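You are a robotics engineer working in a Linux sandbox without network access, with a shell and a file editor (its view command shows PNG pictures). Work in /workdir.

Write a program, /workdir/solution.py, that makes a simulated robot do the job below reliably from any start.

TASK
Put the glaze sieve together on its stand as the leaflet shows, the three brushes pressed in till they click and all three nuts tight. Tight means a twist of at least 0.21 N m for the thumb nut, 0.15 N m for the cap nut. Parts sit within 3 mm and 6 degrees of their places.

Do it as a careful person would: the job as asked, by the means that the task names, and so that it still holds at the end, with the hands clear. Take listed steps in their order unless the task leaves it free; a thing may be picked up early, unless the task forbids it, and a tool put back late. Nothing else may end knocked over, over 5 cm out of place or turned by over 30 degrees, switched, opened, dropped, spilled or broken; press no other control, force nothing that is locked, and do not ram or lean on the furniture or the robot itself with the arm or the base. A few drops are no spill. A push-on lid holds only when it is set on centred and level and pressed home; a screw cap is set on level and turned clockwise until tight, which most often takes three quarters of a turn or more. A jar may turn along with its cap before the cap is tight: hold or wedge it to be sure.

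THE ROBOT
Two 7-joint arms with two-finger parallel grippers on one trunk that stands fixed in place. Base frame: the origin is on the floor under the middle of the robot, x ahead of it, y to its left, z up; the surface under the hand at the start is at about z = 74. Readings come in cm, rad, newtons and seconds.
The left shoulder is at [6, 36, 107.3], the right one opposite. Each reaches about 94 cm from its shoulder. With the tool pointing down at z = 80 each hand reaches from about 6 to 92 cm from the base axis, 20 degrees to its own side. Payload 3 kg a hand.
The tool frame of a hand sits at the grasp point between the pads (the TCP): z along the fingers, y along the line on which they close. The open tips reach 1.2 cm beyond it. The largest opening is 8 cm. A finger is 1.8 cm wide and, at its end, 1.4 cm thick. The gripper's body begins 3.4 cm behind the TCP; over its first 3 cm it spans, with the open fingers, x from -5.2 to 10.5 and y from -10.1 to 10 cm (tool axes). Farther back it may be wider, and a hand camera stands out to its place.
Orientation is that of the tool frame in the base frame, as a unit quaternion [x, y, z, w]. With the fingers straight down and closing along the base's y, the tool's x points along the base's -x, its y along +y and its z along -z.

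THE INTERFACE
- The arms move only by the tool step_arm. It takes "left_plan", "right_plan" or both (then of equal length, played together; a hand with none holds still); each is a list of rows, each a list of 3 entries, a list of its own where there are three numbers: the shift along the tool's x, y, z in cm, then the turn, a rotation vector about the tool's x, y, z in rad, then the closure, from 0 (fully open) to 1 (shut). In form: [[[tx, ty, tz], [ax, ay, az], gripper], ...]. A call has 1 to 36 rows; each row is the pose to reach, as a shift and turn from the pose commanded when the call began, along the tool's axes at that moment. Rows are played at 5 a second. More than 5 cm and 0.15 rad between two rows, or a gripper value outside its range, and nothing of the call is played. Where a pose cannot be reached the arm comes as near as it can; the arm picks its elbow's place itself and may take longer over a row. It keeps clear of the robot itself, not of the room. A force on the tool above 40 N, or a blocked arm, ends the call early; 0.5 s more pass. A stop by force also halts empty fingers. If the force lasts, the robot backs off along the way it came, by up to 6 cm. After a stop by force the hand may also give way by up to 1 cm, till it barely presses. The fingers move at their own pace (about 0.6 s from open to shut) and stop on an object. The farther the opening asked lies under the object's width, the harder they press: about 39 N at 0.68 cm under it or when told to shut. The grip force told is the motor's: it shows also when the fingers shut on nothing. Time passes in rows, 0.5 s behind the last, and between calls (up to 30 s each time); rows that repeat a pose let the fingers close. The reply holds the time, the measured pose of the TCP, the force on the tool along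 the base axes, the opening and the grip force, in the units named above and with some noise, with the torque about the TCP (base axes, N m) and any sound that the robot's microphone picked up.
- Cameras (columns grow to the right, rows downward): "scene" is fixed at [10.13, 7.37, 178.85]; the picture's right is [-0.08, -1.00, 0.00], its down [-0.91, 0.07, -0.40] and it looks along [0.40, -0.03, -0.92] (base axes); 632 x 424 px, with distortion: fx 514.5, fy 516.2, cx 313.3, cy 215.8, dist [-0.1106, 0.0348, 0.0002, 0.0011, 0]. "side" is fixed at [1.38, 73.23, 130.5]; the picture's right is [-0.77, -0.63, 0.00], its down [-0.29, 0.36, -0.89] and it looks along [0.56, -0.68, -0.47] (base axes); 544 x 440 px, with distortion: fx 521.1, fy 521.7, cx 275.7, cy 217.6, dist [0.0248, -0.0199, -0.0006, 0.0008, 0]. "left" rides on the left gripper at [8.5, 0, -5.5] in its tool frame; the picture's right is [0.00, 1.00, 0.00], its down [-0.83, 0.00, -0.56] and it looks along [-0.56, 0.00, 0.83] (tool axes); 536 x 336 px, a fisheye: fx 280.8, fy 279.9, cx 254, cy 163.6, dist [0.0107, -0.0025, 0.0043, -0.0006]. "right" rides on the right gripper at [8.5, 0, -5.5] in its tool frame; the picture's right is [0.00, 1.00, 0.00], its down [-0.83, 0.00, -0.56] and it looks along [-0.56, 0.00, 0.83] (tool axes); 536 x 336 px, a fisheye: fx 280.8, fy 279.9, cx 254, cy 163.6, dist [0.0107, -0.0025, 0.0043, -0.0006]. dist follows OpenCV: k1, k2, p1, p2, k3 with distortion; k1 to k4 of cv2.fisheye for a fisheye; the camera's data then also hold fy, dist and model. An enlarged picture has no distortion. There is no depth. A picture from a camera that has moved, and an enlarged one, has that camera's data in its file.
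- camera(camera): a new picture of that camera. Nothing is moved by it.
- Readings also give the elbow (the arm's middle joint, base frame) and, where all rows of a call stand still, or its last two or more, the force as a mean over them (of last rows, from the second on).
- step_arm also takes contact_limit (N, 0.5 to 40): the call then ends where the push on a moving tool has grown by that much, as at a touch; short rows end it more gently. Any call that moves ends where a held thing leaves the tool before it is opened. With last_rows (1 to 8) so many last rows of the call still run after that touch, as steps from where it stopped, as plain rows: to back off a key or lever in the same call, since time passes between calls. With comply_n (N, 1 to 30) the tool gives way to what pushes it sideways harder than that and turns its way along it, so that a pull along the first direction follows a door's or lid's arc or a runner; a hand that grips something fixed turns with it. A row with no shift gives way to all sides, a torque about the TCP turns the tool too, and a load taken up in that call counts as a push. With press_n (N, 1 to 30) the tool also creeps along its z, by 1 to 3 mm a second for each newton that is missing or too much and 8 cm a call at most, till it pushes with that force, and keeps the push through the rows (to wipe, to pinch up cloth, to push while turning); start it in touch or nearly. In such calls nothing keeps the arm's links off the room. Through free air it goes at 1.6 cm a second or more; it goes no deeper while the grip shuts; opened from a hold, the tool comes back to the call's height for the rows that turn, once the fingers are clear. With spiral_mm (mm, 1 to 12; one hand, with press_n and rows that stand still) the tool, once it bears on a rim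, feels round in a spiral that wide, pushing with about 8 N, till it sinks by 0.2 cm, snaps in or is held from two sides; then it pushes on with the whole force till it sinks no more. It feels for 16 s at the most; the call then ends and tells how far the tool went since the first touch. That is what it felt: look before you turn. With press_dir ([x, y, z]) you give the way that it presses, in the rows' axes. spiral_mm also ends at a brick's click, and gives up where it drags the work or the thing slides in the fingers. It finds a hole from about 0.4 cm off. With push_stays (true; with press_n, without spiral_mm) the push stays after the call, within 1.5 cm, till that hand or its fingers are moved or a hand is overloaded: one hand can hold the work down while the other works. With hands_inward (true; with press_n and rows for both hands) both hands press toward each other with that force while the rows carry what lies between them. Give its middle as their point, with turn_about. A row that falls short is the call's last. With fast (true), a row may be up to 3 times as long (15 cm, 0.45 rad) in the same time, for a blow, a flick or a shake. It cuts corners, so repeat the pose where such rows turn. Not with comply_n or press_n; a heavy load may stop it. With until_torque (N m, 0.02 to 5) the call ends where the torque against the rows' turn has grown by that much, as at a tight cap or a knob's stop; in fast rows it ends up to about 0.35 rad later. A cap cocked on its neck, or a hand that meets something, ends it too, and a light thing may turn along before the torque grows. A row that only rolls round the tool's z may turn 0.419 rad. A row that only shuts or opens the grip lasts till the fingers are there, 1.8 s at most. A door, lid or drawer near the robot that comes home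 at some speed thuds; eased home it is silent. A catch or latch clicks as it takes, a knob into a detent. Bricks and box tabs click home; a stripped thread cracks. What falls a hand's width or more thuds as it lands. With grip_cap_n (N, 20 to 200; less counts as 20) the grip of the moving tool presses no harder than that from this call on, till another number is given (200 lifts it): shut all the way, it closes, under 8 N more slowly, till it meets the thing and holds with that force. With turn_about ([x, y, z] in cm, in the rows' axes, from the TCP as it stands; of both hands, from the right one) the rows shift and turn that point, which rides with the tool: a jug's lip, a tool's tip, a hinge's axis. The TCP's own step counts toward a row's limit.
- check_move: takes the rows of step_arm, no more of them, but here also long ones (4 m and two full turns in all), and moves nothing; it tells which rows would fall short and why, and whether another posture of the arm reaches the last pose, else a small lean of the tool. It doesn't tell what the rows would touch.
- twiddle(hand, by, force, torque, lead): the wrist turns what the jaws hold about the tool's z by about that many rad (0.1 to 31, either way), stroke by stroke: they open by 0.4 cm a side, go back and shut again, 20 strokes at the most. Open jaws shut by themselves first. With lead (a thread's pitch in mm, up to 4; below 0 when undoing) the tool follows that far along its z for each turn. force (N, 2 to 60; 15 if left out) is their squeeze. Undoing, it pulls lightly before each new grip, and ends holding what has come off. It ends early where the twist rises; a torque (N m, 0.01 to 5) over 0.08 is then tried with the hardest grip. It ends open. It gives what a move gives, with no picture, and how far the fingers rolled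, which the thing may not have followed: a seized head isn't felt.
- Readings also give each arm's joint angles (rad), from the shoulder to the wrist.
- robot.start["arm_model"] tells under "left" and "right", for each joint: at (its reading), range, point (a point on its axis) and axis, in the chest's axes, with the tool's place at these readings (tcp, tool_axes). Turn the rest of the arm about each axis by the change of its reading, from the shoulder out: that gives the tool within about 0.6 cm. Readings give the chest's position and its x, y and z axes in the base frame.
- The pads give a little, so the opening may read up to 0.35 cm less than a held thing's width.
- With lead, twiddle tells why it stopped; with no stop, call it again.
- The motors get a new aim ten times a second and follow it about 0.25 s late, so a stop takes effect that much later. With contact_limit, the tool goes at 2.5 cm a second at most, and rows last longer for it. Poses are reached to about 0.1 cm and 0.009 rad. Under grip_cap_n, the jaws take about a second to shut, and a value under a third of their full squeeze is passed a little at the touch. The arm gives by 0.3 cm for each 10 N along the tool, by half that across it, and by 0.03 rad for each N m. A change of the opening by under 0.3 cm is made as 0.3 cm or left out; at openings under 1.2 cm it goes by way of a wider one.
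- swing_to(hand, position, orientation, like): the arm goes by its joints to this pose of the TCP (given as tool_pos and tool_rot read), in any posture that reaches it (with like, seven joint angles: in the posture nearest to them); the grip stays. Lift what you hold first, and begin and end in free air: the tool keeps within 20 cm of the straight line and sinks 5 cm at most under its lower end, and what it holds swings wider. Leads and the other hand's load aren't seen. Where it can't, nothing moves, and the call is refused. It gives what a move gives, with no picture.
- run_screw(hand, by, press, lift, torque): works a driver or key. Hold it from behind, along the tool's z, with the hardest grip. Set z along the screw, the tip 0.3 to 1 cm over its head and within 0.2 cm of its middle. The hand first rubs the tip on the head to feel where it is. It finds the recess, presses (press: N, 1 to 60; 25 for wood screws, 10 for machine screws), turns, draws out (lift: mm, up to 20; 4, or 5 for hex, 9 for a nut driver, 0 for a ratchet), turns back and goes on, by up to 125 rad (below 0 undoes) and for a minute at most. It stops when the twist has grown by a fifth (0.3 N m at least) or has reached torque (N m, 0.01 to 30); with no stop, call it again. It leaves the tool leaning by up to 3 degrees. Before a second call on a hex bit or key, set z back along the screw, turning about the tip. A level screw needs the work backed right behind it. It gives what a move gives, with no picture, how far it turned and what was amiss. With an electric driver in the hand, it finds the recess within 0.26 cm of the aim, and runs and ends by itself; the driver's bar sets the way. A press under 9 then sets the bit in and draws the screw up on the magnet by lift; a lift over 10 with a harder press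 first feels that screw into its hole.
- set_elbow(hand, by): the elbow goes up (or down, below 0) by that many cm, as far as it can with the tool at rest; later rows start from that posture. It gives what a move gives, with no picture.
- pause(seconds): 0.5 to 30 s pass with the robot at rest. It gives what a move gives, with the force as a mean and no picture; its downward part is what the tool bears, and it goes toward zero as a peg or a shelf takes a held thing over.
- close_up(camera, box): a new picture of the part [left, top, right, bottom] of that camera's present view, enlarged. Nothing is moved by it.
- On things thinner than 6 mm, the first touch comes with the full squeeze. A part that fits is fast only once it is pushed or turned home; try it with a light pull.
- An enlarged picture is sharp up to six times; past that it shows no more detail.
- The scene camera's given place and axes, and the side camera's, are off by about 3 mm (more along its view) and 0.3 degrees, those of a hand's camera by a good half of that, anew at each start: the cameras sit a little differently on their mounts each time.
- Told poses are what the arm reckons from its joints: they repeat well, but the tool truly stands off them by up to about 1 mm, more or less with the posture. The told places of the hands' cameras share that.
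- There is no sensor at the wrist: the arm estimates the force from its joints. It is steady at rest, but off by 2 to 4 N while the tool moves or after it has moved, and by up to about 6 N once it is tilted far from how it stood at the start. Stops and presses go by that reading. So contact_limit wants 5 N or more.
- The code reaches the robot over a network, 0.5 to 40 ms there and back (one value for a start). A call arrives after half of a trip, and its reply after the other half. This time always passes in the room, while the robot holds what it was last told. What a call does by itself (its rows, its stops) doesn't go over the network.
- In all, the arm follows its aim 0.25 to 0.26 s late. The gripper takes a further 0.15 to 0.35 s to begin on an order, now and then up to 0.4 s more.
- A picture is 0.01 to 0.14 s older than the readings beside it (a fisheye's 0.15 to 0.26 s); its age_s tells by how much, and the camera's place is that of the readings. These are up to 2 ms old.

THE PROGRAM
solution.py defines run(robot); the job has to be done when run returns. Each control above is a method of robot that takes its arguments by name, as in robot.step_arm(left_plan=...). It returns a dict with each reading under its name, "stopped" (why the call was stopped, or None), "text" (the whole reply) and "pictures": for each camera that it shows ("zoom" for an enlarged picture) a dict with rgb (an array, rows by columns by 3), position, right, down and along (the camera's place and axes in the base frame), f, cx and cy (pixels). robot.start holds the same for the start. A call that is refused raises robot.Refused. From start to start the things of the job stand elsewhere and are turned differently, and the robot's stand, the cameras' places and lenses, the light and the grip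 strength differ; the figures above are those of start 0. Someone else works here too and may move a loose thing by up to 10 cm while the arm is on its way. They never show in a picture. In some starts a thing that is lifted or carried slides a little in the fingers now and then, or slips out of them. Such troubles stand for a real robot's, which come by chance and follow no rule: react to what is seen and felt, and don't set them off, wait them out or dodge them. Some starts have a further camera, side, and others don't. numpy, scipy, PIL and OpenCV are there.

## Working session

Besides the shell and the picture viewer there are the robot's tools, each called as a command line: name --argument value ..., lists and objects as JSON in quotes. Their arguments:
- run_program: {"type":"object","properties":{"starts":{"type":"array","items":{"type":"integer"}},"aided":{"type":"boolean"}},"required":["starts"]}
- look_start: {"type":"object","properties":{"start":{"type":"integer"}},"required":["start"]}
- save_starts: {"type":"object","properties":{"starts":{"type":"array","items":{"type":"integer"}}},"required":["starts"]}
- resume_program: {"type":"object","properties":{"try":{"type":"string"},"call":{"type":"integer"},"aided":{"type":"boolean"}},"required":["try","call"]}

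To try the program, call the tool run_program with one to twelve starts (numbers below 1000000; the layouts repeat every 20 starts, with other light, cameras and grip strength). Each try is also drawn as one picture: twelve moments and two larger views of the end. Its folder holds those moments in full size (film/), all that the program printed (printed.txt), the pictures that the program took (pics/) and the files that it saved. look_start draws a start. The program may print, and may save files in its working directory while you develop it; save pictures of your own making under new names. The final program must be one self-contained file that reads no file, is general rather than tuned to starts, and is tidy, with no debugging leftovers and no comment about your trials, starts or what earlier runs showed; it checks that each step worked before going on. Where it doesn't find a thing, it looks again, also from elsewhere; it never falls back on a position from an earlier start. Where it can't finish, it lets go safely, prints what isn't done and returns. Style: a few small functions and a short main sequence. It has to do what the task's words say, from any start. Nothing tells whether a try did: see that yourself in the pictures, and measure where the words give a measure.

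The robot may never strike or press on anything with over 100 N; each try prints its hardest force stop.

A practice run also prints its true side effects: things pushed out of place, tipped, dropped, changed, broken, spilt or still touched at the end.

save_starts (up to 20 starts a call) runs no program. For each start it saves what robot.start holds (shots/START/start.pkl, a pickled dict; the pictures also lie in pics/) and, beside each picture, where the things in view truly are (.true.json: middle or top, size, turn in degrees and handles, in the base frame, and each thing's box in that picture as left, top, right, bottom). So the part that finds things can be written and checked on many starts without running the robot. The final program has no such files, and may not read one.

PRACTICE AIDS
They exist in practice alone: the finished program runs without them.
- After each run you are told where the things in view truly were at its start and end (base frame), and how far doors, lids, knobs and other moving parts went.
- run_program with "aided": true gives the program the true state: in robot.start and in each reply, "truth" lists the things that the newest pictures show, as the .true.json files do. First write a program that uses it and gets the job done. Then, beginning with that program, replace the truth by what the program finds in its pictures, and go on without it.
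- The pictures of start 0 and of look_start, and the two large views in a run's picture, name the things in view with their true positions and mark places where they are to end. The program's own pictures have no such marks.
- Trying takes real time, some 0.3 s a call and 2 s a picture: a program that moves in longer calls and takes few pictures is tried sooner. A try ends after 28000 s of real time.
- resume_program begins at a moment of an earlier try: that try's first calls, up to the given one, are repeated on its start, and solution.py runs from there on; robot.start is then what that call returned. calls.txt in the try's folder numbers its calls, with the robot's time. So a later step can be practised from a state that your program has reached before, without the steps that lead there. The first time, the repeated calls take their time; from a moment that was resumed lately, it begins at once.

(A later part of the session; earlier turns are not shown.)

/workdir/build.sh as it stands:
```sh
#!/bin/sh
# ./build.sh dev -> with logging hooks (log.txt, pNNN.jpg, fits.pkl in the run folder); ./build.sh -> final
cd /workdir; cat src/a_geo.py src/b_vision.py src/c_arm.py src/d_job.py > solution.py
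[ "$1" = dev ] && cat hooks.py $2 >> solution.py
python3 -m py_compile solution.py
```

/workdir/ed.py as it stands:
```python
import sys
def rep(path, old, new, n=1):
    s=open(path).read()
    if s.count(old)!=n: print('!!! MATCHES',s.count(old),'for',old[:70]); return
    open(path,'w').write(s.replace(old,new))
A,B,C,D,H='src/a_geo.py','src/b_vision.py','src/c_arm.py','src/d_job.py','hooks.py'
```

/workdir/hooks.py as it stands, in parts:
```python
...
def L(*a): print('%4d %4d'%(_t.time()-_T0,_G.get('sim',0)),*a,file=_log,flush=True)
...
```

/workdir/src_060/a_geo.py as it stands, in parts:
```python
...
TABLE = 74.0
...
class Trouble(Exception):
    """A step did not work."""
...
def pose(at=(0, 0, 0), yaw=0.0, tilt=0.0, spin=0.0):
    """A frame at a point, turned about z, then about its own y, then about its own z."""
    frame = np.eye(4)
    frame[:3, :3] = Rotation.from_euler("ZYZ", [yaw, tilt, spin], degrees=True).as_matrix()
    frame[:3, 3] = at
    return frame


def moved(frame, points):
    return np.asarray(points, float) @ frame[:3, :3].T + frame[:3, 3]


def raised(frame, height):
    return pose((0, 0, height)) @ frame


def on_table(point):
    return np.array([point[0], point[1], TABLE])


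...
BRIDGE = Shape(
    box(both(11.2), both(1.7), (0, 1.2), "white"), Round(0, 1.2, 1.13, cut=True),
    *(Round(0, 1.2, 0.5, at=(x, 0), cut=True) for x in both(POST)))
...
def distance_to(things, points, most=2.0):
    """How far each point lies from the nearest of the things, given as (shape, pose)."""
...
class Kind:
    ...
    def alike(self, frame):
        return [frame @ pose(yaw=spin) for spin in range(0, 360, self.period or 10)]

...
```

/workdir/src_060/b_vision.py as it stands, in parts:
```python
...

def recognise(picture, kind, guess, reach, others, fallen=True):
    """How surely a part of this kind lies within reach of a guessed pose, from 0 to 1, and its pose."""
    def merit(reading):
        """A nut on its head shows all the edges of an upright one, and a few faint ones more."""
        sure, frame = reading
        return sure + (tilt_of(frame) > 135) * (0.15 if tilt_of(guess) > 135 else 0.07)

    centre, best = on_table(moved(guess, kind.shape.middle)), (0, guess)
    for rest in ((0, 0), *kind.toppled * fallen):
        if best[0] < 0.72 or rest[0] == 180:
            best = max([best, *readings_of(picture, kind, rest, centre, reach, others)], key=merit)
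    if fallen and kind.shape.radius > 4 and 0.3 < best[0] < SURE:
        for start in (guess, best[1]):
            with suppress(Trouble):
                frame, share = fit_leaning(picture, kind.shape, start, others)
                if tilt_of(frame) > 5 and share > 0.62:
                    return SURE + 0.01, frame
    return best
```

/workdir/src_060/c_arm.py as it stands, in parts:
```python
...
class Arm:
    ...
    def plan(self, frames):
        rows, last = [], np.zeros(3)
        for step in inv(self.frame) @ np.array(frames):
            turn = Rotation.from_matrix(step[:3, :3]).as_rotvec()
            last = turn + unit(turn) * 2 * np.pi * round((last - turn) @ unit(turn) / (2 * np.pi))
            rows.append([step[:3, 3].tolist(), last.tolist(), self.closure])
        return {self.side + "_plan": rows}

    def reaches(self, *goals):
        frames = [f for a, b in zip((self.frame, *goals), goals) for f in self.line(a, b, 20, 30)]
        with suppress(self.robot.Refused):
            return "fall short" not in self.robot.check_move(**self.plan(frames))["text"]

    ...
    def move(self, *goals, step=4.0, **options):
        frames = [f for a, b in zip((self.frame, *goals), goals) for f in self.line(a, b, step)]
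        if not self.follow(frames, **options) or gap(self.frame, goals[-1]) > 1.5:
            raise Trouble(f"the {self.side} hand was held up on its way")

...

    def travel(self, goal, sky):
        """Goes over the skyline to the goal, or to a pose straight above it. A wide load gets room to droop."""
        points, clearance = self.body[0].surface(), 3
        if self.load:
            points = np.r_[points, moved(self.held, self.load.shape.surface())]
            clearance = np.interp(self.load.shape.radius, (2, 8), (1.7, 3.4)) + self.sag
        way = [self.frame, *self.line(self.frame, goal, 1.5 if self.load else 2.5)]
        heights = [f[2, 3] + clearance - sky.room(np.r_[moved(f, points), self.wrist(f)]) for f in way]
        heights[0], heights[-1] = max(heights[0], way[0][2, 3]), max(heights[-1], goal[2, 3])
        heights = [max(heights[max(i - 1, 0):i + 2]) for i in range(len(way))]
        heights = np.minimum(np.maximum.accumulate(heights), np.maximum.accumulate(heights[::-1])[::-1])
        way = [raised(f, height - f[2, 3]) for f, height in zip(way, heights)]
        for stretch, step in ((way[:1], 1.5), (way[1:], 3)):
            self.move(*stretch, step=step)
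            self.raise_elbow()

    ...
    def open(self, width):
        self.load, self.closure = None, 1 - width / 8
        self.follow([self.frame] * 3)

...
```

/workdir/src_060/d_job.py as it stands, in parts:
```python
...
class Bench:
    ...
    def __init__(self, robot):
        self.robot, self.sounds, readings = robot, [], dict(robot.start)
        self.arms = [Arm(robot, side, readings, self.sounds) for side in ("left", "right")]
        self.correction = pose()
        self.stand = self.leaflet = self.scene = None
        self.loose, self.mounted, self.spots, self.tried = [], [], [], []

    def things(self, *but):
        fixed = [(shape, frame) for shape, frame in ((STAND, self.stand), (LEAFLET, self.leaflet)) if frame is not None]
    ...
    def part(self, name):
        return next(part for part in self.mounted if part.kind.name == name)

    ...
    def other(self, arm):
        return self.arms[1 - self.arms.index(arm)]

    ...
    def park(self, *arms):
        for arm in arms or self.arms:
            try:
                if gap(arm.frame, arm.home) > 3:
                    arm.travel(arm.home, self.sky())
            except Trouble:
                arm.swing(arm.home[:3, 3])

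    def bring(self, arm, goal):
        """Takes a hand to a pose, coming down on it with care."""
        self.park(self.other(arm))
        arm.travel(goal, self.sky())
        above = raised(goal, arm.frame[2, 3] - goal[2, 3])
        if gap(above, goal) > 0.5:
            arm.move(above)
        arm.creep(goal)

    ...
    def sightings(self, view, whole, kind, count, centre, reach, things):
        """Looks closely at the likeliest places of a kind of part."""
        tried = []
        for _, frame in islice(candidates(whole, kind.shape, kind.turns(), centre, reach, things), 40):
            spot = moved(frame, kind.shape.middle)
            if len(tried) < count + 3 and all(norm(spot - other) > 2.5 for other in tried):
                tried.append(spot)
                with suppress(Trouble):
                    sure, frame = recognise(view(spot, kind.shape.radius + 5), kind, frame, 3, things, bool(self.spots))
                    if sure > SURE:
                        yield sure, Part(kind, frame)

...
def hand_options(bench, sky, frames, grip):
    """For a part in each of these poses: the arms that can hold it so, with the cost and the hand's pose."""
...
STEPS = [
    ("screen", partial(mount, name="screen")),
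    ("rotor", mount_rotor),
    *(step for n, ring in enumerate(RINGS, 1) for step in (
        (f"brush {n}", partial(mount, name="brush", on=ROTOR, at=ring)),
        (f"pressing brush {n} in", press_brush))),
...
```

```bash
cd /workdir; grep -h "passed its limit" runs/0[456]*/log.txt | sed -E "s/.*step_arm [0-9]+ [a-z]+ (\{[^}]*\}).*limit at ([0-9]+) N.*/\1 \2/" | sort | uniq -c | sort -k2,3 -k4n | head -70
```

```text
      1 1509 1424   twiddle 642 right {'by': 15} [62.82, 6.95, 92.41] F [0.1, -0.9, -0.4] w 3.99 ['stopped: the force on the tool passed its limit at 40 N (the readings are from after the stop); the commanded pose is now the measured one', 'fingers rolled: 9.948', 'strokes: 7']
      1 1518 1376   twiddle 572 right {'by': 15} [57.37, 2.53, 92.36] F [-1.2, -0.9, -1.1] w 2.45 ['stopped: the force on the tool passed its limit at 40 N (the readings are from after the stop); the commanded pose is now the measured one', 'fingers rolled: 8.325', 'strokes: 5']
      1 1814 1356   twiddle 568 right {'by': 15} [54.71, -9.36, 92.22] F [-2.5, -1.7, -0.8] w 3.94 ['stopped: the force on the tool passed its limit at 40 N (the readings are from after the stop); the commanded pose is now the measured one', 'fingers rolled: 7.871', 'strokes: 5']
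      1 1950 1592   twiddle 738 left {'by': 15} [65.57, 3.92, 92.32] F [1.2, 0.0, 0.9] w 2.57 ['stopped: the force on the tool passed its limit at 40 N (the readings are from after the stop); the commanded pose is now the measured one', 'fingers rolled: 10.385', 'strokes: 9']
      2 {'contact_limit': 10} 40
      3 {'contact_limit': 26} 40
      2 {'contact_limit': 30} 40
      3 {'contact_limit': 32} 40
      1 {'contact_limit': 7} 40
      7 {} 40
      1 {} 85
```

```bash
cd /workdir && for f in runs/0{40,41,45,51,52,59,60}_*/log.txt; do grep -H -B0 "left the tool" $f | sed -E "s#runs/##; s#/log.txt##" | cut -c1-150; done | head -60
```

```text
041_start503: 671  452   step_arm 305 left {} [60.08, 17.89, 90.61] F [-1.4, 0.6, -0.3] w 0.0 ['stopped in row 5 (left hand): the held thing left the 
--
041_start503:1237 1160   step_arm 582 right {} [36.36, -13.04, 76.8] F [-1.0, 3.3, -0.4] w 0.0 ['stopped in row 5 (right hand): the held thing left th
041_start511: 756  627   step_arm 397 left {} [53.14, -1.51, 82.94] F [-1.6, -0.1, 1.0] w 0.0 ['stopped in row 5 (left hand): the held thing left the 
041_start514: 770  597   step_arm 386 left {} [58.45, 7.97, 85.27] F [-1.4, 0.3, 1.7] w 0.0 ['stopped in row 6 (left hand): the held thing left the to
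045_start704: 265  140   step_arm 104 left {} [63.39, 5.6, 91.35] F [1.7, 1.6, -1.8] w 0.0 ['stopped in row 9 (left hand): the held thing left the too
045_start711: 654  568   step_arm 310 left {} [35.21, 52.85, 98.72] F [-1.2, 1.0, 0.7] w 0.0 ['heard: thud', 'stopped in row 27 (left hand): the held 
045_start716: 613  501   step_arm 337 right {} [55.74, -22.91, 85.66] F [-0.9, 0.0, -0.4] w 0.0 ['stopped in row 4 (right hand): the held thing left t
051_start801: 730  577   step_arm 381 left {} [40.55, 8.76, 85.54] F [3.0, -0.1, -0.6] w 0.0 ['heard: thud', 'stopped in row 5 (left hand): the held t
--
051_start801:1170 1122   step_arm 562 left {} [41.39, -5.96, 85.6] F [2.4, 1.1, 0.7] w 0.0 ['stopped in row 5 (left hand): the held thing left the too
051_start811: 519  390   step_arm 254 right {} [56.21, -20.97, 79.21] F [2.4, -1.2, -0.7] w 0.0 ['stopped in row 1 (right hand): the held thing left t
051_start819:1358 1263   step_arm 627 right {} [51.85, -8.19, 93.28] F [0.8, -1.4, 1.0] w 0.0 ['heard: thud', 'stopped in row 15 (right hand): the hel
059_start1006: 759  548   step_arm 366 right {} [70.9, -36.61, 78.24] F [1.1, 1.1, -1.6] w 0.0 ['stopped in row 2 (right hand): the held thing left th
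--
059_start1006:1299 1144   step_arm 577 right {} [49.19, -18.86, 80.03] F [1.2, 1.1, -0.1] w 0.0 ['stopped in row 2 (right hand): the held thing left t
--
059_start1006:1360 1210   step_arm 619 right {} [55.02, -13.0, 81.4] F [0.4, 0.5, -2.7] w 0.0 ['stopped in row 5 (right hand): the held thing left the
059_start1012: 597  361   step_arm 242 right {} [59.76, -17.97, 91.41] F [-1.0, -3.5, -1.2] w 0.0 ['heard: thud', 'stopped in row 20 (right hand): the
--
059_start1012: 723  479   step_arm 323 left {} [58.56, 23.85, 88.91] F [-2.3, -0.9, 1.3] w 0.0 ['stopped in row 4 (left hand): the held thing left the
059_start1018:1457 1223   step_arm 519 right {} [50.55, -9.66, 80.1] F [-0.1, -2.5, 1.6] w 0.0 ['stopped in row 4 (right hand): the held thing left th
060_start1108: 416  260   step_arm 189 right {} [50.56, -4.79, 88.18] F [-1.3, -1.8, 1.0] w 0.0 ['stopped in row 12 (right hand): the held thing left 
--
060_start1108: 787  645   step_arm 440 right {} [55.89, -12.15, 78.37] F [1.3, -1.1, 1.5] w 1.54 ['stopped in row 9 (right hand): the held thing left 
--
060_start1108: 847  694   step_arm 479 right {} [55.33, -15.83, 78.34] F [-0.4, -1.1, -1.8] w 0.0 ['stopped in row 2 (right hand): the held thing left
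--
060_start1108: 903  742   step_arm 515 right {} [57.31, -4.7, 79.4] F [-0.2, 1.0, 0.7] w 0.0 ['stopped in row 10 (right hand): the held thing left the
--
060_start1108:1986 1751   step_arm 1075 left {} [45.2, -4.1, 80.04] F [1.9, 0.8, 2.0] w 0.0 ['stopped in row 34 (left hand): the held thing left the t
060_start1109: 631  498   step_arm 322 right {} [60.59, -17.3, 78.28] F [0.0, -0.7, 0.3] w 0.0 ['stopped in row 7 (right hand): the held thing left th
060_start1110: 483  349   step_arm 239 right {} [59.96, -17.26, 84.81] F [0.0, 0.3, -0.2] w 0.0 ['stopped in row 17 (right hand): the held thing left 
060_start1119:1098 1020   step_arm 488 right {} [43.64, -5.41, 80.26] F [-0.4, -0.3, 1.3] w 0.0 ['stopped in row 5 (right hand): the held thing left t
060_start1128: 459  318   step_arm 224 left {} [51.62, -4.63, 88.01] F [-1.4, -1.0, 1.3] w 0.0 ['stopped in row 20 (left hand): the held thing left th
--
060_start1128: 529  373   step_arm 272 right {} [46.75, -7.16, 78.58] F [0.1, 0.0, -0.3] w 0.0 ['stopped in row 4 (right hand): the held thing left th
--
060_start1128:1389 1224   step_arm 686 left {} [73.92, 23.83, 90.27] F [-0.5, -0.4, 0.6] w 0.0 ['stopped in row 3 (left hand): the held thing left the
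--
060_start1128:1471 1325   step_arm 737 left {} [52.87, -4.47, 88.67] F [-1.4, -0.3, 1.0] w 0.0 ['heard: thud', 'stopped in row 33 (left hand): the helgrep: runs/052_*/log.txt: No such file or directory
```

```bash
cd /workdir && awk '/left the tool/{on=1} on' runs/060_start1110/log.txt | grep -E "brush|bridge r|TROUBLE|free_h" | cut -c1-130 | head -40; grep -n "" runs/060_start1110/calls.txt | sed -n 238,246p | cut -c1-150
```

```text
 483  349 set_in TROUBLE the brush slipped out of the fingers
 488  359 free_hands ok
 491  359 recognise p062 brush r3 0.73 [ 54.83 -20.16  77.35] y0.0 t180.0
 504  359 recognise p067 bridge r3 0.73 [ 61.43 -20.74  74.  ] y0.4 t0.0
 505  359 recognise p068 bridge r3 0.71 [ 61.48 -20.73  74.  ] y0.3 t0.0
 506  359 recognise p069 bridge r3 0.73 [ 61.44 -20.74  74.  ] y0.4 t0.0
 508  359 recognise p070 bridge r3 0.46 [ 64.86 -20.72  74.  ] y0.5 t0.0
 564  412 recognise p088 brush r3 0.56 [ 53.95 -20.3   77.35] y0.0 t180.0
 572  423 recognise p089 brush r3 0.60 [ 55.42 -20.07  77.35] y0.0 t180.0
 575  425 recognise p090 brush r3 0.55 [ 55.4  -20.07  77.35] y0.0 t180.0
 611  477 recognise p091 brush r3 0.31 [ 54.62 -20.21  74.  ] y0.0 t0.0
 620  488 recognise p092 brush r3 0.59 [ 55.49 -19.19  77.35] y0.0 t180.0
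 622  490 recognise p093 brush r3 0.55 [ 55.47 -19.2   77.35] y0.0 t180.0
 628  497 free_hands ok
 630  497 recognise p094 brush r3 0.73 [ 54.83 -20.16  77.35] y0.0 t180.0
 641  497 recognise p098 bridge r3 0.73 [ 61.43 -20.74  74.  ] y0.3 t0.0
 642  497 recognise p099 bridge r3 0.72 [ 61.47 -20.74  74.  ] y0.3 t0.0
 644  497 recognise p100 bridge r3 0.47 [ 64.85 -20.71  74.  ] y0.5 t0.0
 646  497 recognise p101 bridge r3 0.48 [ 59.14 -20.75  74.  ] y0.3 t0.0
 692  549 recognise p118 brush r3 0.57 [ 53.96 -20.26  77.35] y0.0 t180.0
 700  560 recognise p119 brush r3 0.61 [ 55.41 -20.06  77.35] y0.0 t180.0
 734  612 recognise p120 brush r3 0.37 [ 54.04 -19.41  77.35] y0.0 t180.0
 743  623 recognise p121 brush r3 0.59 [ 55.46 -19.19  77.35] y0.0 t180.0
 746  625 recognise p122 brush r3 0.55 [ 55.45 -19.18  77.35] y0.0 t180.0
 754  633 free_hands ok
 757  633 recognise p123 brush r3 0.73 [ 54.83 -20.16  77.35] y0.0 t180.0
 768  633 recognise p128 bridge r3 0.74 [ 61.43 -20.74  74.  ] y0.4 t0.0
 770  633 recognise p129 bridge r3 0.71 [ 61.47 -20.73  74.  ] y0.3 t0.0
 771  633 recognise p130 bridge r3 0.72 [ 61.45 -20.74  74.  ] y0.4 t0.0
 772  633 recognise p131 bridge r3 0.47 [ 64.76 -20.72  74.  ] y0.5 t0.0
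 822  672 recognise p153 bridge r3 0.48 [49.45 -5.4  74.  ] y25.6 t0.0
 824  674 recognise p154 bridge r3 0.40 [45.85 -3.16 74.  ] y27.2 t0.0
 827  676 recognise p155 bridge r3 0.23 [52.38  1.04 74.  ] y0.8 t0.0
 828  677 recognise p156 bridge r3 0.24 [93.84 25.08 74.  ] y17.5 t0.0
 857  710 recognise p162 brush r3 0.56 [ 53.88 -20.34  77.35] y0.0 t180.0
 872  720 recognise p167 bridge r3 0.73 [ 61.47 -20.84  74.  ] y0.3 t0.0
 874  721 recognise p168 bridge r3 0.48 [ 63.73 -20.83  74.  ] y0.3 t0.0
 876  723 recognise p169 bridge r3 0.67 [ 61.44 -20.84  74.  ] y0.2 t0.0
 879  724 recognise p170 bridge r3 0.44 [ 66.42 -20.8   74.  ] y0.1 t0.0
 907  749 recognise p179 brush r3 0.58 [ 55.42 -20.08  77.35] y0.0 t180.0
238:238 345.9 s step_arm
239:239 349.7 s step_arm
240:240 351.0 s step_arm
241:241 352.5 s step_arm
242:242 353.3 s step_arm
243:243 359.2 s step_arm
244:244 359.2 s camera
245:245 359.4 s close_up
246:246 360.3 s close_up
```

```bash
cd /workdir && W=150 ./lg 060 1108 "787  645" 120 | grep -v "elbow\|look_at\|fit " | head -70; cat ex/drop.py
```

```text
 787 645 step_arm 440 right {} [55.89, -12.15, 78.37] F [1.3, -1.1, 1.5] w 1.54 ['row 9 (right hand): the held thing left the tool; the commanded pose
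 787 645 set_in TROUBLE the bush slipped out of the fingers
 794 657 free_hands ok
 832 657 in_reach plan_to_seat 150 bush 3.4 right [ 55. -16. 77. 70. 0. -10.] [ 61. 13. 90. 57. 0. -10.]
 841 686 recognise p121 bush r2 0.78 [ 55.32 -15.86 74. ] y0.0 t0.0
 845 693 pick_up ok
 847 694 step_arm 479 right {} [55.33, -15.83, 78.34] F [-0.4, -1.1, -1.8] w 0.0 ['row 2 (right hand): the held thing left the tool; the commanded pos
 847 694 set_in TROUBLE the bush slipped out of the fingers
 853 705 free_hands ok
 888 705 in_reach plan_to_seat 150 bush 3.5 right [ 55. -15. 77. 30. 0. -10.] [ 61. 13. 90. 57. 0. -10.]
 896 734 recognise p139 bush r2 0.79 [ 55.29 -15.73 74. ] y0.0 t0.0
 899 739 pick_up ok
 903 742 step_arm 515 right {} [57.31, -4.7, 79.4] F [-0.2, 1.0, 0.7] w 0.0 ['row 10 (right hand): the held thing left the tool; the commanded pose is
 903 742 set_in TROUBLE the bush slipped out of the fingers
 909 754 free_hands ok
1163 989 in_reach plan_to_seat 150 bush 2.4 left [ 57. -8. 76. -70. 0. 0.] [ 61. 13. 90. -73. 0. 0.]
1172 1003 recognise p211 bush r2 0.80 [57.06 -7.84 74. ] y0.0 t0.0
1175 1008 pick_up ok
1185 1016 aim goal [ 60.71 13.35 89.46 -72.59 -0.17 -0.03] held [-0.06 0.04 2.46]
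1188 1018 aim goal [ 60.71 13.36 89.5 -72.59 0.02 0.05] held [-0.05 0.02 2.5 ]
1199 1027 step_arm 722 left {'cl': 10} [60.72, 13.34, 89.55] F [0.7, 0.6, 3.5] w 2.9 []
1201 1028 step_arm 723 left {'cl': 10} [60.76, 13.33, 89.54] F [-0.6, 2.0, 8.6] w 2.9 []
1203 1029 set_in ok
1210 1033 leave_seated ok
1210 1033 === MOUNT pressing the bush in call 728
1222 1044 step_arm 735 left {'cl': 26} [60.78, 13.26, 90.49] F [-0.5, 1.5, 2.5] w 2.1 ["row 18 (left hand): CONTACT
1224 1046 === MOUNT left thumb nut call 736
1225 1046 in_reach plan_to_seat 90 thumb nut 5.5 left [ 62. -2. 76. 70. 0. -20.] [ 63. 23. 91. -103. 0. -20.]
1235 1062 recognise p215 thumb nut r2 0.68 [62.27 -1.91 74. ] y0.0 t0.0
1239 1068 pick_up ok
1252 1078 aim goal [ 62.84 22.82 90.67 -102.93 -0.17 -20.03] held [0.45 0.04 1.62]
1255 1080 aim goal [ 62.85 22.9 90.74 -102.85 0.24 -20.25] held [0.42 0.03 1.7 ]
1259 1085 step_arm 758 left {'cl': 10} [62.84, 22.88, 90.65] F [-0.5, -0.2, 3.9] w 2.9 []
1260 1085 set_in ok
1263 1089 leave_seated ok
1263 1089 === MOUNT tightening the left thumb nut call 763
1325 1155 twiddle 774 left {'by': 15} [62.74, 22.75, 89.9] F [0.9, -1.6, 0.1] w 4.48 ['fingers rolled: 14.992', 'strokes: 6']
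1375 1215 twiddle 778 left {'by': 15} [62.83, 22.69, 89.71] F [3.1, -0.7, 1.1] w 4.55 ['fingers rolled: 14.992', 'strokes: 6']
1449 1270 twiddle 782 left {'by': 15} [62.78, 22.63, 89.67] F [1.1, -0.8, 1.0] w 4.55 ['fingers rolled: 7.679', 'strokes: 6', 'stopped: the twist at t
1451 1271 tighten ok
1451 1271 === MOUNT right thumb nut call 784
1452 1271 in_reach plan_to_seat 150 thumb nut 2.3 left [ 28. -1. 76. -40. 0. -20.] [ 59. 4. 91. -53. 0. -20.]
1459 1282 recognise p223 thumb nut r2 0.25 [28.06 0.79 74. ] y0.0 t0.0
1463 1283 recognise p224 thumb nut r11 0.55 [18.6 6.4 75.48] y44.3 t90.0
1463 1283 pick_up ok
1464 1283 in_reach plan_to_seat 12 thumb nut 5.8 left [ 20. 8. 76. -136. -6. -35.] [ 59. 4. 91. -133. 0. 55.]
1471 1295 recognise p225 thumb nut r2 0.22 [18.72 6.79 75.5 ] y0.0 t180.0
1475 1296 recognise p226 thumb nut r11 0.58 [24.02 13.12 74. ] y0.0 t0.0
1475 1296 pick_up ok
1477 1296 check left: row 4, 5, 6, 7, 8 (row 4: joint 3, 7 at its end (1 is at the shoulder); short by 1.3 cm and 0.227 rad; another posture of 
1477 1296 check left: row 4, 5, 6, 7, 8 (row 4: joint 3, 7 at its end (1 is at the shoulder); short by 1.6 cm and 0.314 rad; another posture of 
1477 1296 check left: row 4, 5, 6, 7, 8 (row 4: joint 3, 7 at its end (1 is at the shoulder); short by 1.3 cm and 0.227 rad; another posture of 
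1478 1296 check left: row 4, 5, 6, 7, 8 (row 4: joint 3, 7 at its end (1 is at the shoulder); short by 1.6 cm and 0.314 rad; another posture of 
1478 1296 check left: row 4, 5, 6, 7, 8, 9 (row 4: joint 3, 7 at its end (1 is at the shoulder); short by 0.5 cm and 0.105 rad; another posture 
1478 1296 check left: row 5, 6, 7, 8 (row 5: joint 6, 7 at its end (1 is at the shoulder); short by 0.7 cm and 0.122 rad; another posture of the
1479 1296 check left: row 4, 5, 6, 7, 8, 9 (row 4: joint 3, 7 at its end (1 is at the shoulder); short by 0.5 cm and 0.105 rad; another posture 
1479 1296 check left: row 5, 6, 7, 8 (row 5: joint 6, 7 at its end (1 is at the shoulder); short by 0.7 cm and 0.122 rad; another posture of the
1479 1296 check left: row 3, 5, 6, 7, 8 (row 3: the arm would meet the robot's body; short by 0.6 cm and 0.122 rad; another posture of the arm r
1479 1296 check left: row 4, 5, 6, 7, 8 (row 4: joint 3, 4 at its end (1 is at the shoulder); short by 0.6 cm and 0.122 rad; another posture of 
1480 1296 check left: row 1, 2, 3, 8, 9, 10, 11, 12, 13 (row 1: joint 5, 6 at its end (1 is at the shoulder); short by 0.9 cm and 0.122 rad; ano
1480 1296 check left: row 3, 5, 6, 7, 8 (row 3: the arm would meet the robot's body; short by 0.6 cm and 0.122 rad; another posture of the arm r
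1480 1296 check left: row 1, 2, 3, 7, 8, 9, 10, 11, 12, 13 (row 1: joint 5, 6 at its end (1 is at the shoulder); short by 0.6 cm and 0.052 rad; 
1480 1296 check left: row 1, 2, 3, 4, 9, 10, 11, 12, 13, 14, 15 (row 1: joint 5, 6 at its end (1 is at the shoulder); short by 0.7 cm and 0.105 
1481 1296 check left: row 3, 4, 5, 6, 7, 8 (row 3: the arm would meet the robot's body; short by 1.1 cm and 0.227 rad; another posture of the ar
1481 1296 check left: row 4, 5, 6, 7, 8 (row 4: joint 3, 4 at its end (1 is at the shoulder); short by 0.6 cm and 0.122 rad; another posture of 
1481 1296 check left: row 3, 4, 5, 6, 7, 8 (row 3: the arm would meet the robot's body; short by 1.1 cm and 0.227 rad; another posture of the ar
1481 1296 check left: row 2, 3, 7, 8, 9, 10, 11, 12, 13 (row 2: joint 5, 6 at its end (1 is at the shoulder); short by 2.7 cm and 0.279 rad; ano
1482 1296 check left: row 3, 4, 5, 6, 7, 8 (row 3: the arm would meet the robot's body; short by 0.5 cm and 0.14 rad; another posture of the arm
1482 1296 check left: row 3, 5, 6, 7, 8 (row 3: the arm would meet the robot's body; short by 0.3 cm and 0.07 rad; another posture of the arm re
1482 1296 check left: row 2, 3, 6, 7, 8, 9, 10, 11 (row 2: joint 5, 6 at its end (1 is at the shoulder); short by 3.5 cm and 0.332 rad; another 
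def tighten(bench, arm, nut, pitch, torque, height): pass
def point_crank(bench, arm, crank): pass
_rng=np.random.default_rng(int(_t.time()*1e3)+_os.getpid()); _G['drop']=False; _G['budget']=None
_m2=mount
def mount(bench,name,*a,**k):
    _G['drop']=name if name not in('screen',) and _rng.random()<(.3 if name=='brush' else .8) else None; return _m2(bench,name,*a,**k)
_si=set_in
def set_in(bench,plan,seat):
    if _G['drop']==plan.part.kind.name: _G['drop']=False; _G['budget']=int(_rng.integers(4,14))
    return _si(bench,plan,seat)
_fo=Arm.follow
def _follow(s,frames,**o):
    n=_G['budget']
    if n is None or not s.load: return _fo(s,frames,**o)
    if len(frames)<n: _G['budget']=max(n-len(frames)-2,1); return _fo(s,frames,**o)
    _G['budget']=None; P=s.plan((list(frames[:n+2])+[frames[:n+2][-1]]*4)[:n+4]); rows=P[s.side+'_plan']
    for r in rows[n-1:]: r[2]=1-(s.width+_rng.uniform(.3,.9))/8
    s.call('step_arm',**P); name=s.load.name; z=(s.frame@s.held)[2,3]; s.load=None
    s.closure=1-(s.width+.5)/8; _fo(s,[s.frame]*3)
    r=s.robot.camera(camera=s.side); T=[t for t in r['truth'] if name in t['name'] and (name=='rotor' or 'rotor' not in t['name'])]
    L('DROPPED',name,'from h%.1f'%(z-74),s.frame[:2,3],[(t['centre'],t['tilt']) for t in sorted(T,key=lambda t:norm(t['centre'][:2]-s.frame[:2,3]))[:1]])
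    raise Trouble(f'the {name} slipped')
Arm.follow=_follow
_pr=print
def print(*a,**k):
    if k or 'looking again' not in a[0]: _pr(*a,**k)
```

```bash
cd /workdir && cat > e1.py <<'EOF'
from ed import *
rep(C, '''    def travel(self, goal, sky):
        """Goes over the skyline to the goal, or to a pose straight above it. A wide load gets room to droop."""
''', '''    def travel(self, goal, sky, floor=TABLE):
        """Goes over the skyline to the goal, or to a pose straight above it, and never sinks below the floor.

        A wide load gets room to droop.
        """
''')
rep(C, '''        heights = np.minimum(np.maximum.accumulate(heights), np.maximum.accumulate(heights[::-1])[::-1])
''', '''        lowest = floor + clearance + goal[2, 3] - moved(goal, points)[:, 2].min()
        heights = np.minimum(np.maximum.accumulate(heights), np.maximum.accumulate(heights[::-1])[::-1].clip(lowest))
''')
rep(D, '''        """Takes a hand to a pose, coming down on it with care."""
        self.park(self.other(arm))
        arm.travel(goal, self.sky())
''', '''        """Takes a hand to a pose. It comes down slowly among the loose parts, for these may have been shifted."""
        self.park(self.other(arm))
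        arm.travel(goal, self.sky(), max((part.top for part in self.loose), default=TABLE))
''')
rep(B, '''def recognise(picture, kind, guess, reach, others, fallen=True):
''', '''def ground(point, things):
    """The spot under a point where a part comes to rest: on the table, or on the bridge if that lies there."""
    bridge = [(shape, frame) for shape, frame in things if shape is BRIDGE]
    return on_table(point) + (0, 0, BRIDGE.high[2] * (distance_to(bridge, on_table(point)) < 0.1))


def recognise(picture, kind, guess, reach, others, fallen=True):
''')
rep(B, '''centre, best = on_table(moved(guess, kind.shape.middle)), (0, guess)''', '''centre, best = ground(moved(guess, kind.shape.middle), others), (0, guess)''')
rep(D, '''        tried = []
        for _, frame in islice(candidates''', '''        tried = []
        others = things + [(BRIDGE, part.frame) for part in self.loose if part.kind.name == "bridge" != kind.name]
        for _, frame in islice(candidates''')
rep(D, '''kind, frame, 3, things, bool(self.spots))''', '''kind, frame, 3, others, bool(self.spots))''')
EOF
PYTHONPATH=. python3 e1.py && cat > ex/onbridge.py <<'EOF'
_rng=np.random.default_rng(int(_t.time()*1e3)+_os.getpid()); _G['n']=0
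del STEPS[8:]
_si=set_in
def set_in(bench,plan,seat):
    if plan.part.kind.name=='brush' and _G['n']<len([p for p in bench.mounted if p.kind.name=='brush'])+1:
        _G['n']+=1; arm=plan.arm; br=next(p for p in bench.loose if p.kind.name=='bridge')
        sky=bench.sky(br)
        for k in range(60):
            tgt=br.frame@pose((_rng.uniform(-9,9),_rng.uniform(-.9,.9),1.2+_rng.choice([.4,.4,2.5])))
            opts=sorted([o for o in hand_options(bench,sky,plan.part.kind.alike(tgt),plan.grip) if o[1] is arm],key=first)
            if opts and arm.reaches(raised(opts[0][2],10),opts[0][2]): break
        else: return _si(bench,plan,seat)
        bench.bring(arm,opts[0][2]); arm.open(5); arm.move(raised(arm.frame,5),step=1)
        L('DROPPED on bridge',tgt[:3,3])
        raise Trouble('the brush slipped')
    return _si(bench,plan,seat)
EOF
./build.sh dev ex/onbridge.py
```

```text
(no output)
```

run_program --starts '[1107,1110,1104,1119]' --aided true

```text
start 1107: the program ran to its end; ended at 1777 s after 1428 calls; force stops 0; side effects: none; picture: runs/061_start1107/film.png
truly, at the start (base frame, cm): mesh screen middle [38.6, 37.7, 75.8], turned 13.0 degrees; brush rotor middle [43.6, -11.4, 78.9], turned -125.0 degrees; sieve hopper middle [56.8, 35.4, 77.0], turned -95.0 degrees; sieve bridge middle [53.6, -14.3, 74.6], turned -96.0 degrees; brass bush middle [39.2, -25.9, 75.1], turned -158.0 degrees; sieve crank middle [68.8, -19.2, 76.3], turned -177.0 degrees; sieve brush middle [30.6, -25.4, 75.7], turned 155.0 degrees; sieve brush middle [42.1, 2.2, 75.7], turned 151.0 degrees; sieve brush middle [69.0, -11.9, 75.7], turned -54.0 degrees; thumb nut middle [61.5, -2.0, 74.7], turned 43.0 degrees; thumb nut middle [60.5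, 5.2, 74.7], turned 128.0 degrees; cap nut middle [65.1, 22.6, 74.9], turned -103.0 degrees; leaflet middle [78.1, 14.9, 87.3], turned -90.0 degrees; catch bowl middle [50.7, 12.3, 76.3], turned -1.0 degrees
truly, at the end (base frame, cm): mesh screen middle [50.7, 12.3, 82.2], turned -8.0 degrees; brush rotor middle [51.2, 11.6, 87.1], turned -152.0 degrees; sieve hopper middle [56.8, 35.4, 77.0], turned -95.0 degrees; sieve bridge middle [53.6, -14.3, 74.6], turned -96.0 degrees; brass bush middle [39.2, -25.9, 75.1], turned -158.0 degrees; sieve crank middle [68.8, -19.2, 76.3], turned -177.0 degrees; sieve brush middle [53.8, -13.6, 76.2], turned -176.0 degrees; sieve brush middle [47.5, 12.5, 82.6], turned 173.0 degrees; sieve brush middle [52.5, 15.1, 82.6], turned -156.0 degrees; thumb nut middle [61.5, -2.0, 74.7], turned 43.0 degrees; thumb nut middle [42.0, -19.4, 74.7], turned -162.0 degrees; cap nut middle [34.5, 6.2, 74.9], turned 158.0 degrees
Mishap: the brush slipped.
Mishap: the brush slipped.
Mishap: the brush slipped.
Mishap: the brush is nowhere to be seen.
Mishap: the brush is nowhere to be seen.
Mishap: the brush is nowhere to be seen.
Mishap: the brush is nowhere to be seen.
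Mishap: the brush is nowhere to be seen.
Mishap: the brush is nowhere to be seen.
Stopped: this step keeps going wrong. Not done: brush 3, pressing brush 3 in.
real 1794 s

start 1110: the program ran to its end; ended at 791 s after 551 calls; force stops 0; side effects: none; picture: runs/061_start1110/film.png
truly, at the start (base frame, cm): mesh screen middle [49.1, 31.5, 75.8], turned -13.0 degrees; brush rotor middle [39.4, -20.0, 78.9], turned 61.0 degrees; sieve hopper middle [67.1, 18.9, 77.0], turned -16.0 degrees; sieve bridge middle [61.4, -20.9, 74.6], turned -180.0 degrees; brass bush middle [47.3, -26.6, 75.1], turned 155.0 degrees; sieve crank middle [72.9, -38.3, 76.3], turned -152.0 degrees; sieve brush middle [48.7, -32.1, 75.7], turned -120.0 degrees; sieve brush middle [72.4, -1.8, 75.7], turned -143.0 degrees; sieve brush middle [62.8, -38.3, 75.7], turned 79.0 degrees; thumb nut middle [44.0, 8.4, 74.7], turned 161.0 degrees; thumb nut middle [43.2, 1.0, 74.7], turned 123.0 degrees; cap nut middle [68.8, 4.2, 74.9], turned -27.0 degrees; catch bowl middle [57.4, -2.3, 76.3], turned -11.0 degrees; leaflet middle [90.6, -2.0, 87.3], turned -99.0 degrees
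truly, at the end (base frame, cm): mesh screen middle [57.4, -2.4, 82.2], turned -34.0 degrees; brush rotor middle [56.6, -2.2, 87.1], turned 79.0 degrees; sieve hopper middle [67.1, 18.9, 77.0], turned -16.0 degrees; sieve bridge middle [61.4, -20.9, 74.6], turned -180.0 degrees; brass bush middle [47.3, -26.6, 75.1], turned 155.0 degrees; sieve crank middle [72.9, -38.3, 76.3], turned -152.0 degrees; sieve brush middle [59.5, 0.2, 82.6], turned -109.0 degrees; sieve brush middle [58.4, -5.5, 82.6], turned -85.0 degrees; sieve brush middle [54.1, -1.7, 82.6], turned -111.0 degrees; thumb nut middle [44.0, 8.4, 74.7], turned 161.0 degrees; thumb nut middle [43.2, 1.0, 74.7], turned 123.0 degrees; cap nut middle [41.9, -9.5, 74.9], turned -17.0 degrees
Mishap: the brush slipped out of the fingers.
Mishap: the brush slipped.
Mishap: the brush slipped.
Mishap: the brush slipped out of the fingers.
The sieve is together.
real 798 s

start 1104: the program ran to its end; ended at 675 s after 475 calls; force stops 0; side effects: none; picture: runs/061_start1104/film.png
truly, at the start (base frame, cm): mesh screen middle [63.2, 14.9, 75.8], turned 180.0 degrees; brush rotor middle [61.3, -38.4, 78.9], turned -45.0 degrees; sieve hopper middle [79.4, 4.9, 77.0], turned -104.0 degrees; sieve bridge middle [73.9, -40.4, 74.6], turned -87.0 degrees; brass bush middle [45.7, -51.1, 75.1], turned 153.0 degrees; sieve crank middle [46.7, -5.9, 76.3], turned -96.0 degrees; sieve brush middle [45.2, -22.5, 75.7], turned 6.0 degrees; sieve brush middle [53.1, -21.2, 75.7], turned 98.0 degrees; sieve brush middle [79.1, -23.8, 75.7], turned 178.0 degrees; thumb nut middle [74.0, -22.1, 74.7], turned -140.0 degrees; thumb nut middle [81.6, -8.0, 74.7], turned -87.0 degrees; cap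 nut middle [49.0, 12.1, 74.9], turned -9.0 degrees; catch bowl middle [63.8, -13.4, 76.3], turned -12.0 degrees
truly, at the end (base frame, cm): mesh screen middle [63.8, -13.5, 82.2], turned -172.0 degrees; brush rotor middle [64.3, -12.8, 87.1], turned -42.0 degrees; sieve hopper middle [45.7, -36.9, 77.0], turned -151.0 degrees; sieve bridge middle [73.9, -40.4, 74.6], turned -87.0 degrees; brass bush middle [45.7, -51.1, 75.1], turned 153.0 degrees; sieve crank middle [46.7, -5.9, 76.3], turned -96.0 degrees; sieve brush middle [60.6, -12.8, 82.6], turned 74.0 degrees; sieve brush middle [64.8, -16.6, 82.6], turned 20.0 degrees; sieve brush middle [66.0, -11.0, 82.6], turned -73.0 degrees; thumb nut middle [74.0, -22.1, 74.7], turned -140.0 degrees; thumb nut middle [54.9, 4.4, 74.7], turned -157.0 degrees; cap nut middle [49.0, 12.1, 74.9], turned -9.0 degrees
Mishap: the brush slipped.
Mishap: the right hand was held up on its way.
Mishap: the brush slipped.
The sieve is together.
real 703 s

start 1119: the program ran to its end; ended at 541 s after 404 calls; force stops 0; side effects: none; picture: runs/061_start1119/film.png
truly, at the start (base frame, cm): mesh screen middle [45.5, 38.0, 75.8], turned -159.0 degrees; brush rotor middle [42.6, -32.4, 78.9], turned 173.0 degrees; sieve hopper middle [64.6, 28.5, 77.0], turned 66.0 degrees; sieve bridge middle [56.2, -34.7, 74.6], turned 87.0 degrees; brass bush middle [48.7, -14.2, 75.1], turned -137.0 degrees; sieve crank middle [43.8, -1.5, 76.3], turned 107.0 degrees; sieve brush middle [54.2, -8.3, 75.7], turned -50.0 degrees; sieve brush middle [79.8, -19.2, 75.7], turned -26.0 degrees; sieve brush middle [46.1, -24.2, 75.7], turned 86.0 degrees; thumb nut middle [42.2, -10.5, 74.7], turned -171.0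 degrees; thumb nut middle [38.0, 9.9, 74.7], turned -161.0 degrees; cap nut middle [35.6, -10.5, 74.9], turned -138.0 degrees; catch bowl middle [55.4, 5.3, 76.3], turned -4.0 degrees; leaflet middle [87.7, 8.2, 87.3], turned -98.0 degrees
truly, at the end (base frame, cm): mesh screen middle [55.4, 5.4, 82.2], turned 177.0 degrees; brush rotor middle [55.8, 4.6, 87.1], turned -154.0 degrees; sieve hopper middle [64.6, 28.5, 77.0], turned 66.0 degrees; sieve bridge middle [56.2, -34.7, 74.6], turned 87.0 degrees; brass bush middle [48.7, -14.2, 75.1], turned -137.0 degrees; sieve crank middle [43.8, -1.5, 76.3], turned 107.0 degrees; sieve brush middle [56.8, 2.4, 82.6], turned 163.0 degrees; sieve brush middle [57.3, 8.1, 82.6], turned 120.0 degrees; sieve brush middle [52.1, 5.6, 82.6], turned -151.0 degrees; thumb nut middle [42.2, -10.5, 74.7], turned -171.0 degrees; thumb nut middle [38.0, 9.9, 74.7], turned -161.0 degrees; cap nut middle [35.6, -10.5, 74.9], turned -138.0 degrees
Mishap: the brush slipped.
Mishap: the brush slipped.
Mishap: the brush slipped.
The sieve is together.
real 589 s
```

```bash
cd /workdir && awk '/DROPPED/{n++} n>=3' runs/061_start1107/log.txt | grep -E "brush|DROP|bridge r" | cut -c1-130 | head -14; echo; grep -B8 -A3 "held up" runs/061_start1104/log.txt | grep -v ' r3 '| cut -c1-330
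```

```text
 584  557 DROPPED on bridge [ 52.44 -20.88  77.7 ]
 590  566 recognise p116 brush r3 0.36 [ 53.22 -14.01  74.  ] y0.0 t0.0
 590  566 recognise p000 brush r3 0.00 [ 41.41 -18.68  74.  ] y0.0 t0.0
 599  566 recognise p121 bridge r3 0.76 [ 53.39 -14.23  74.  ] y83.7 t0.0
 600  566 recognise p122 bridge r3 0.70 [ 53.39 -14.18  74.  ] y83.7 t0.0
 601  566 recognise p123 bridge r3 0.77 [ 53.39 -14.23  74.  ] y83.7 t0.0
 602  566 recognise p124 bridge r3 0.39 [-3.24 30.57 74.  ] y168.5 t0.0
 628  595 recognise p000 brush r3 0.00 [61.71 -0.91 74.  ] y0.0 t0.0
 644  620 recognise p139 brush r3 0.52 [ 54.1  -11.54  76.6 ] y-98.1 t90.0
 646  622 recognise p000 brush r3 0.00 [61.71 -1.51 74.  ] y0.0 t0.0
 654  633 recognise p140 brush r3 0.51 [ 53.84 -12.26  76.6 ] y-110.0 t90.0
 684  683 recognise p000 brush r3 0.00 [ 53.91 -14.11  74.  ] y0.0 t0.0
 692  693 recognise p000 brush r3 0.00 [ 52.91 -14.51  74.  ] y0.0 t0.0
 693  695 recognise p141 brush r3 0.37 [ 38.65 -25.96  74.  ] y0.0 t0.0
```

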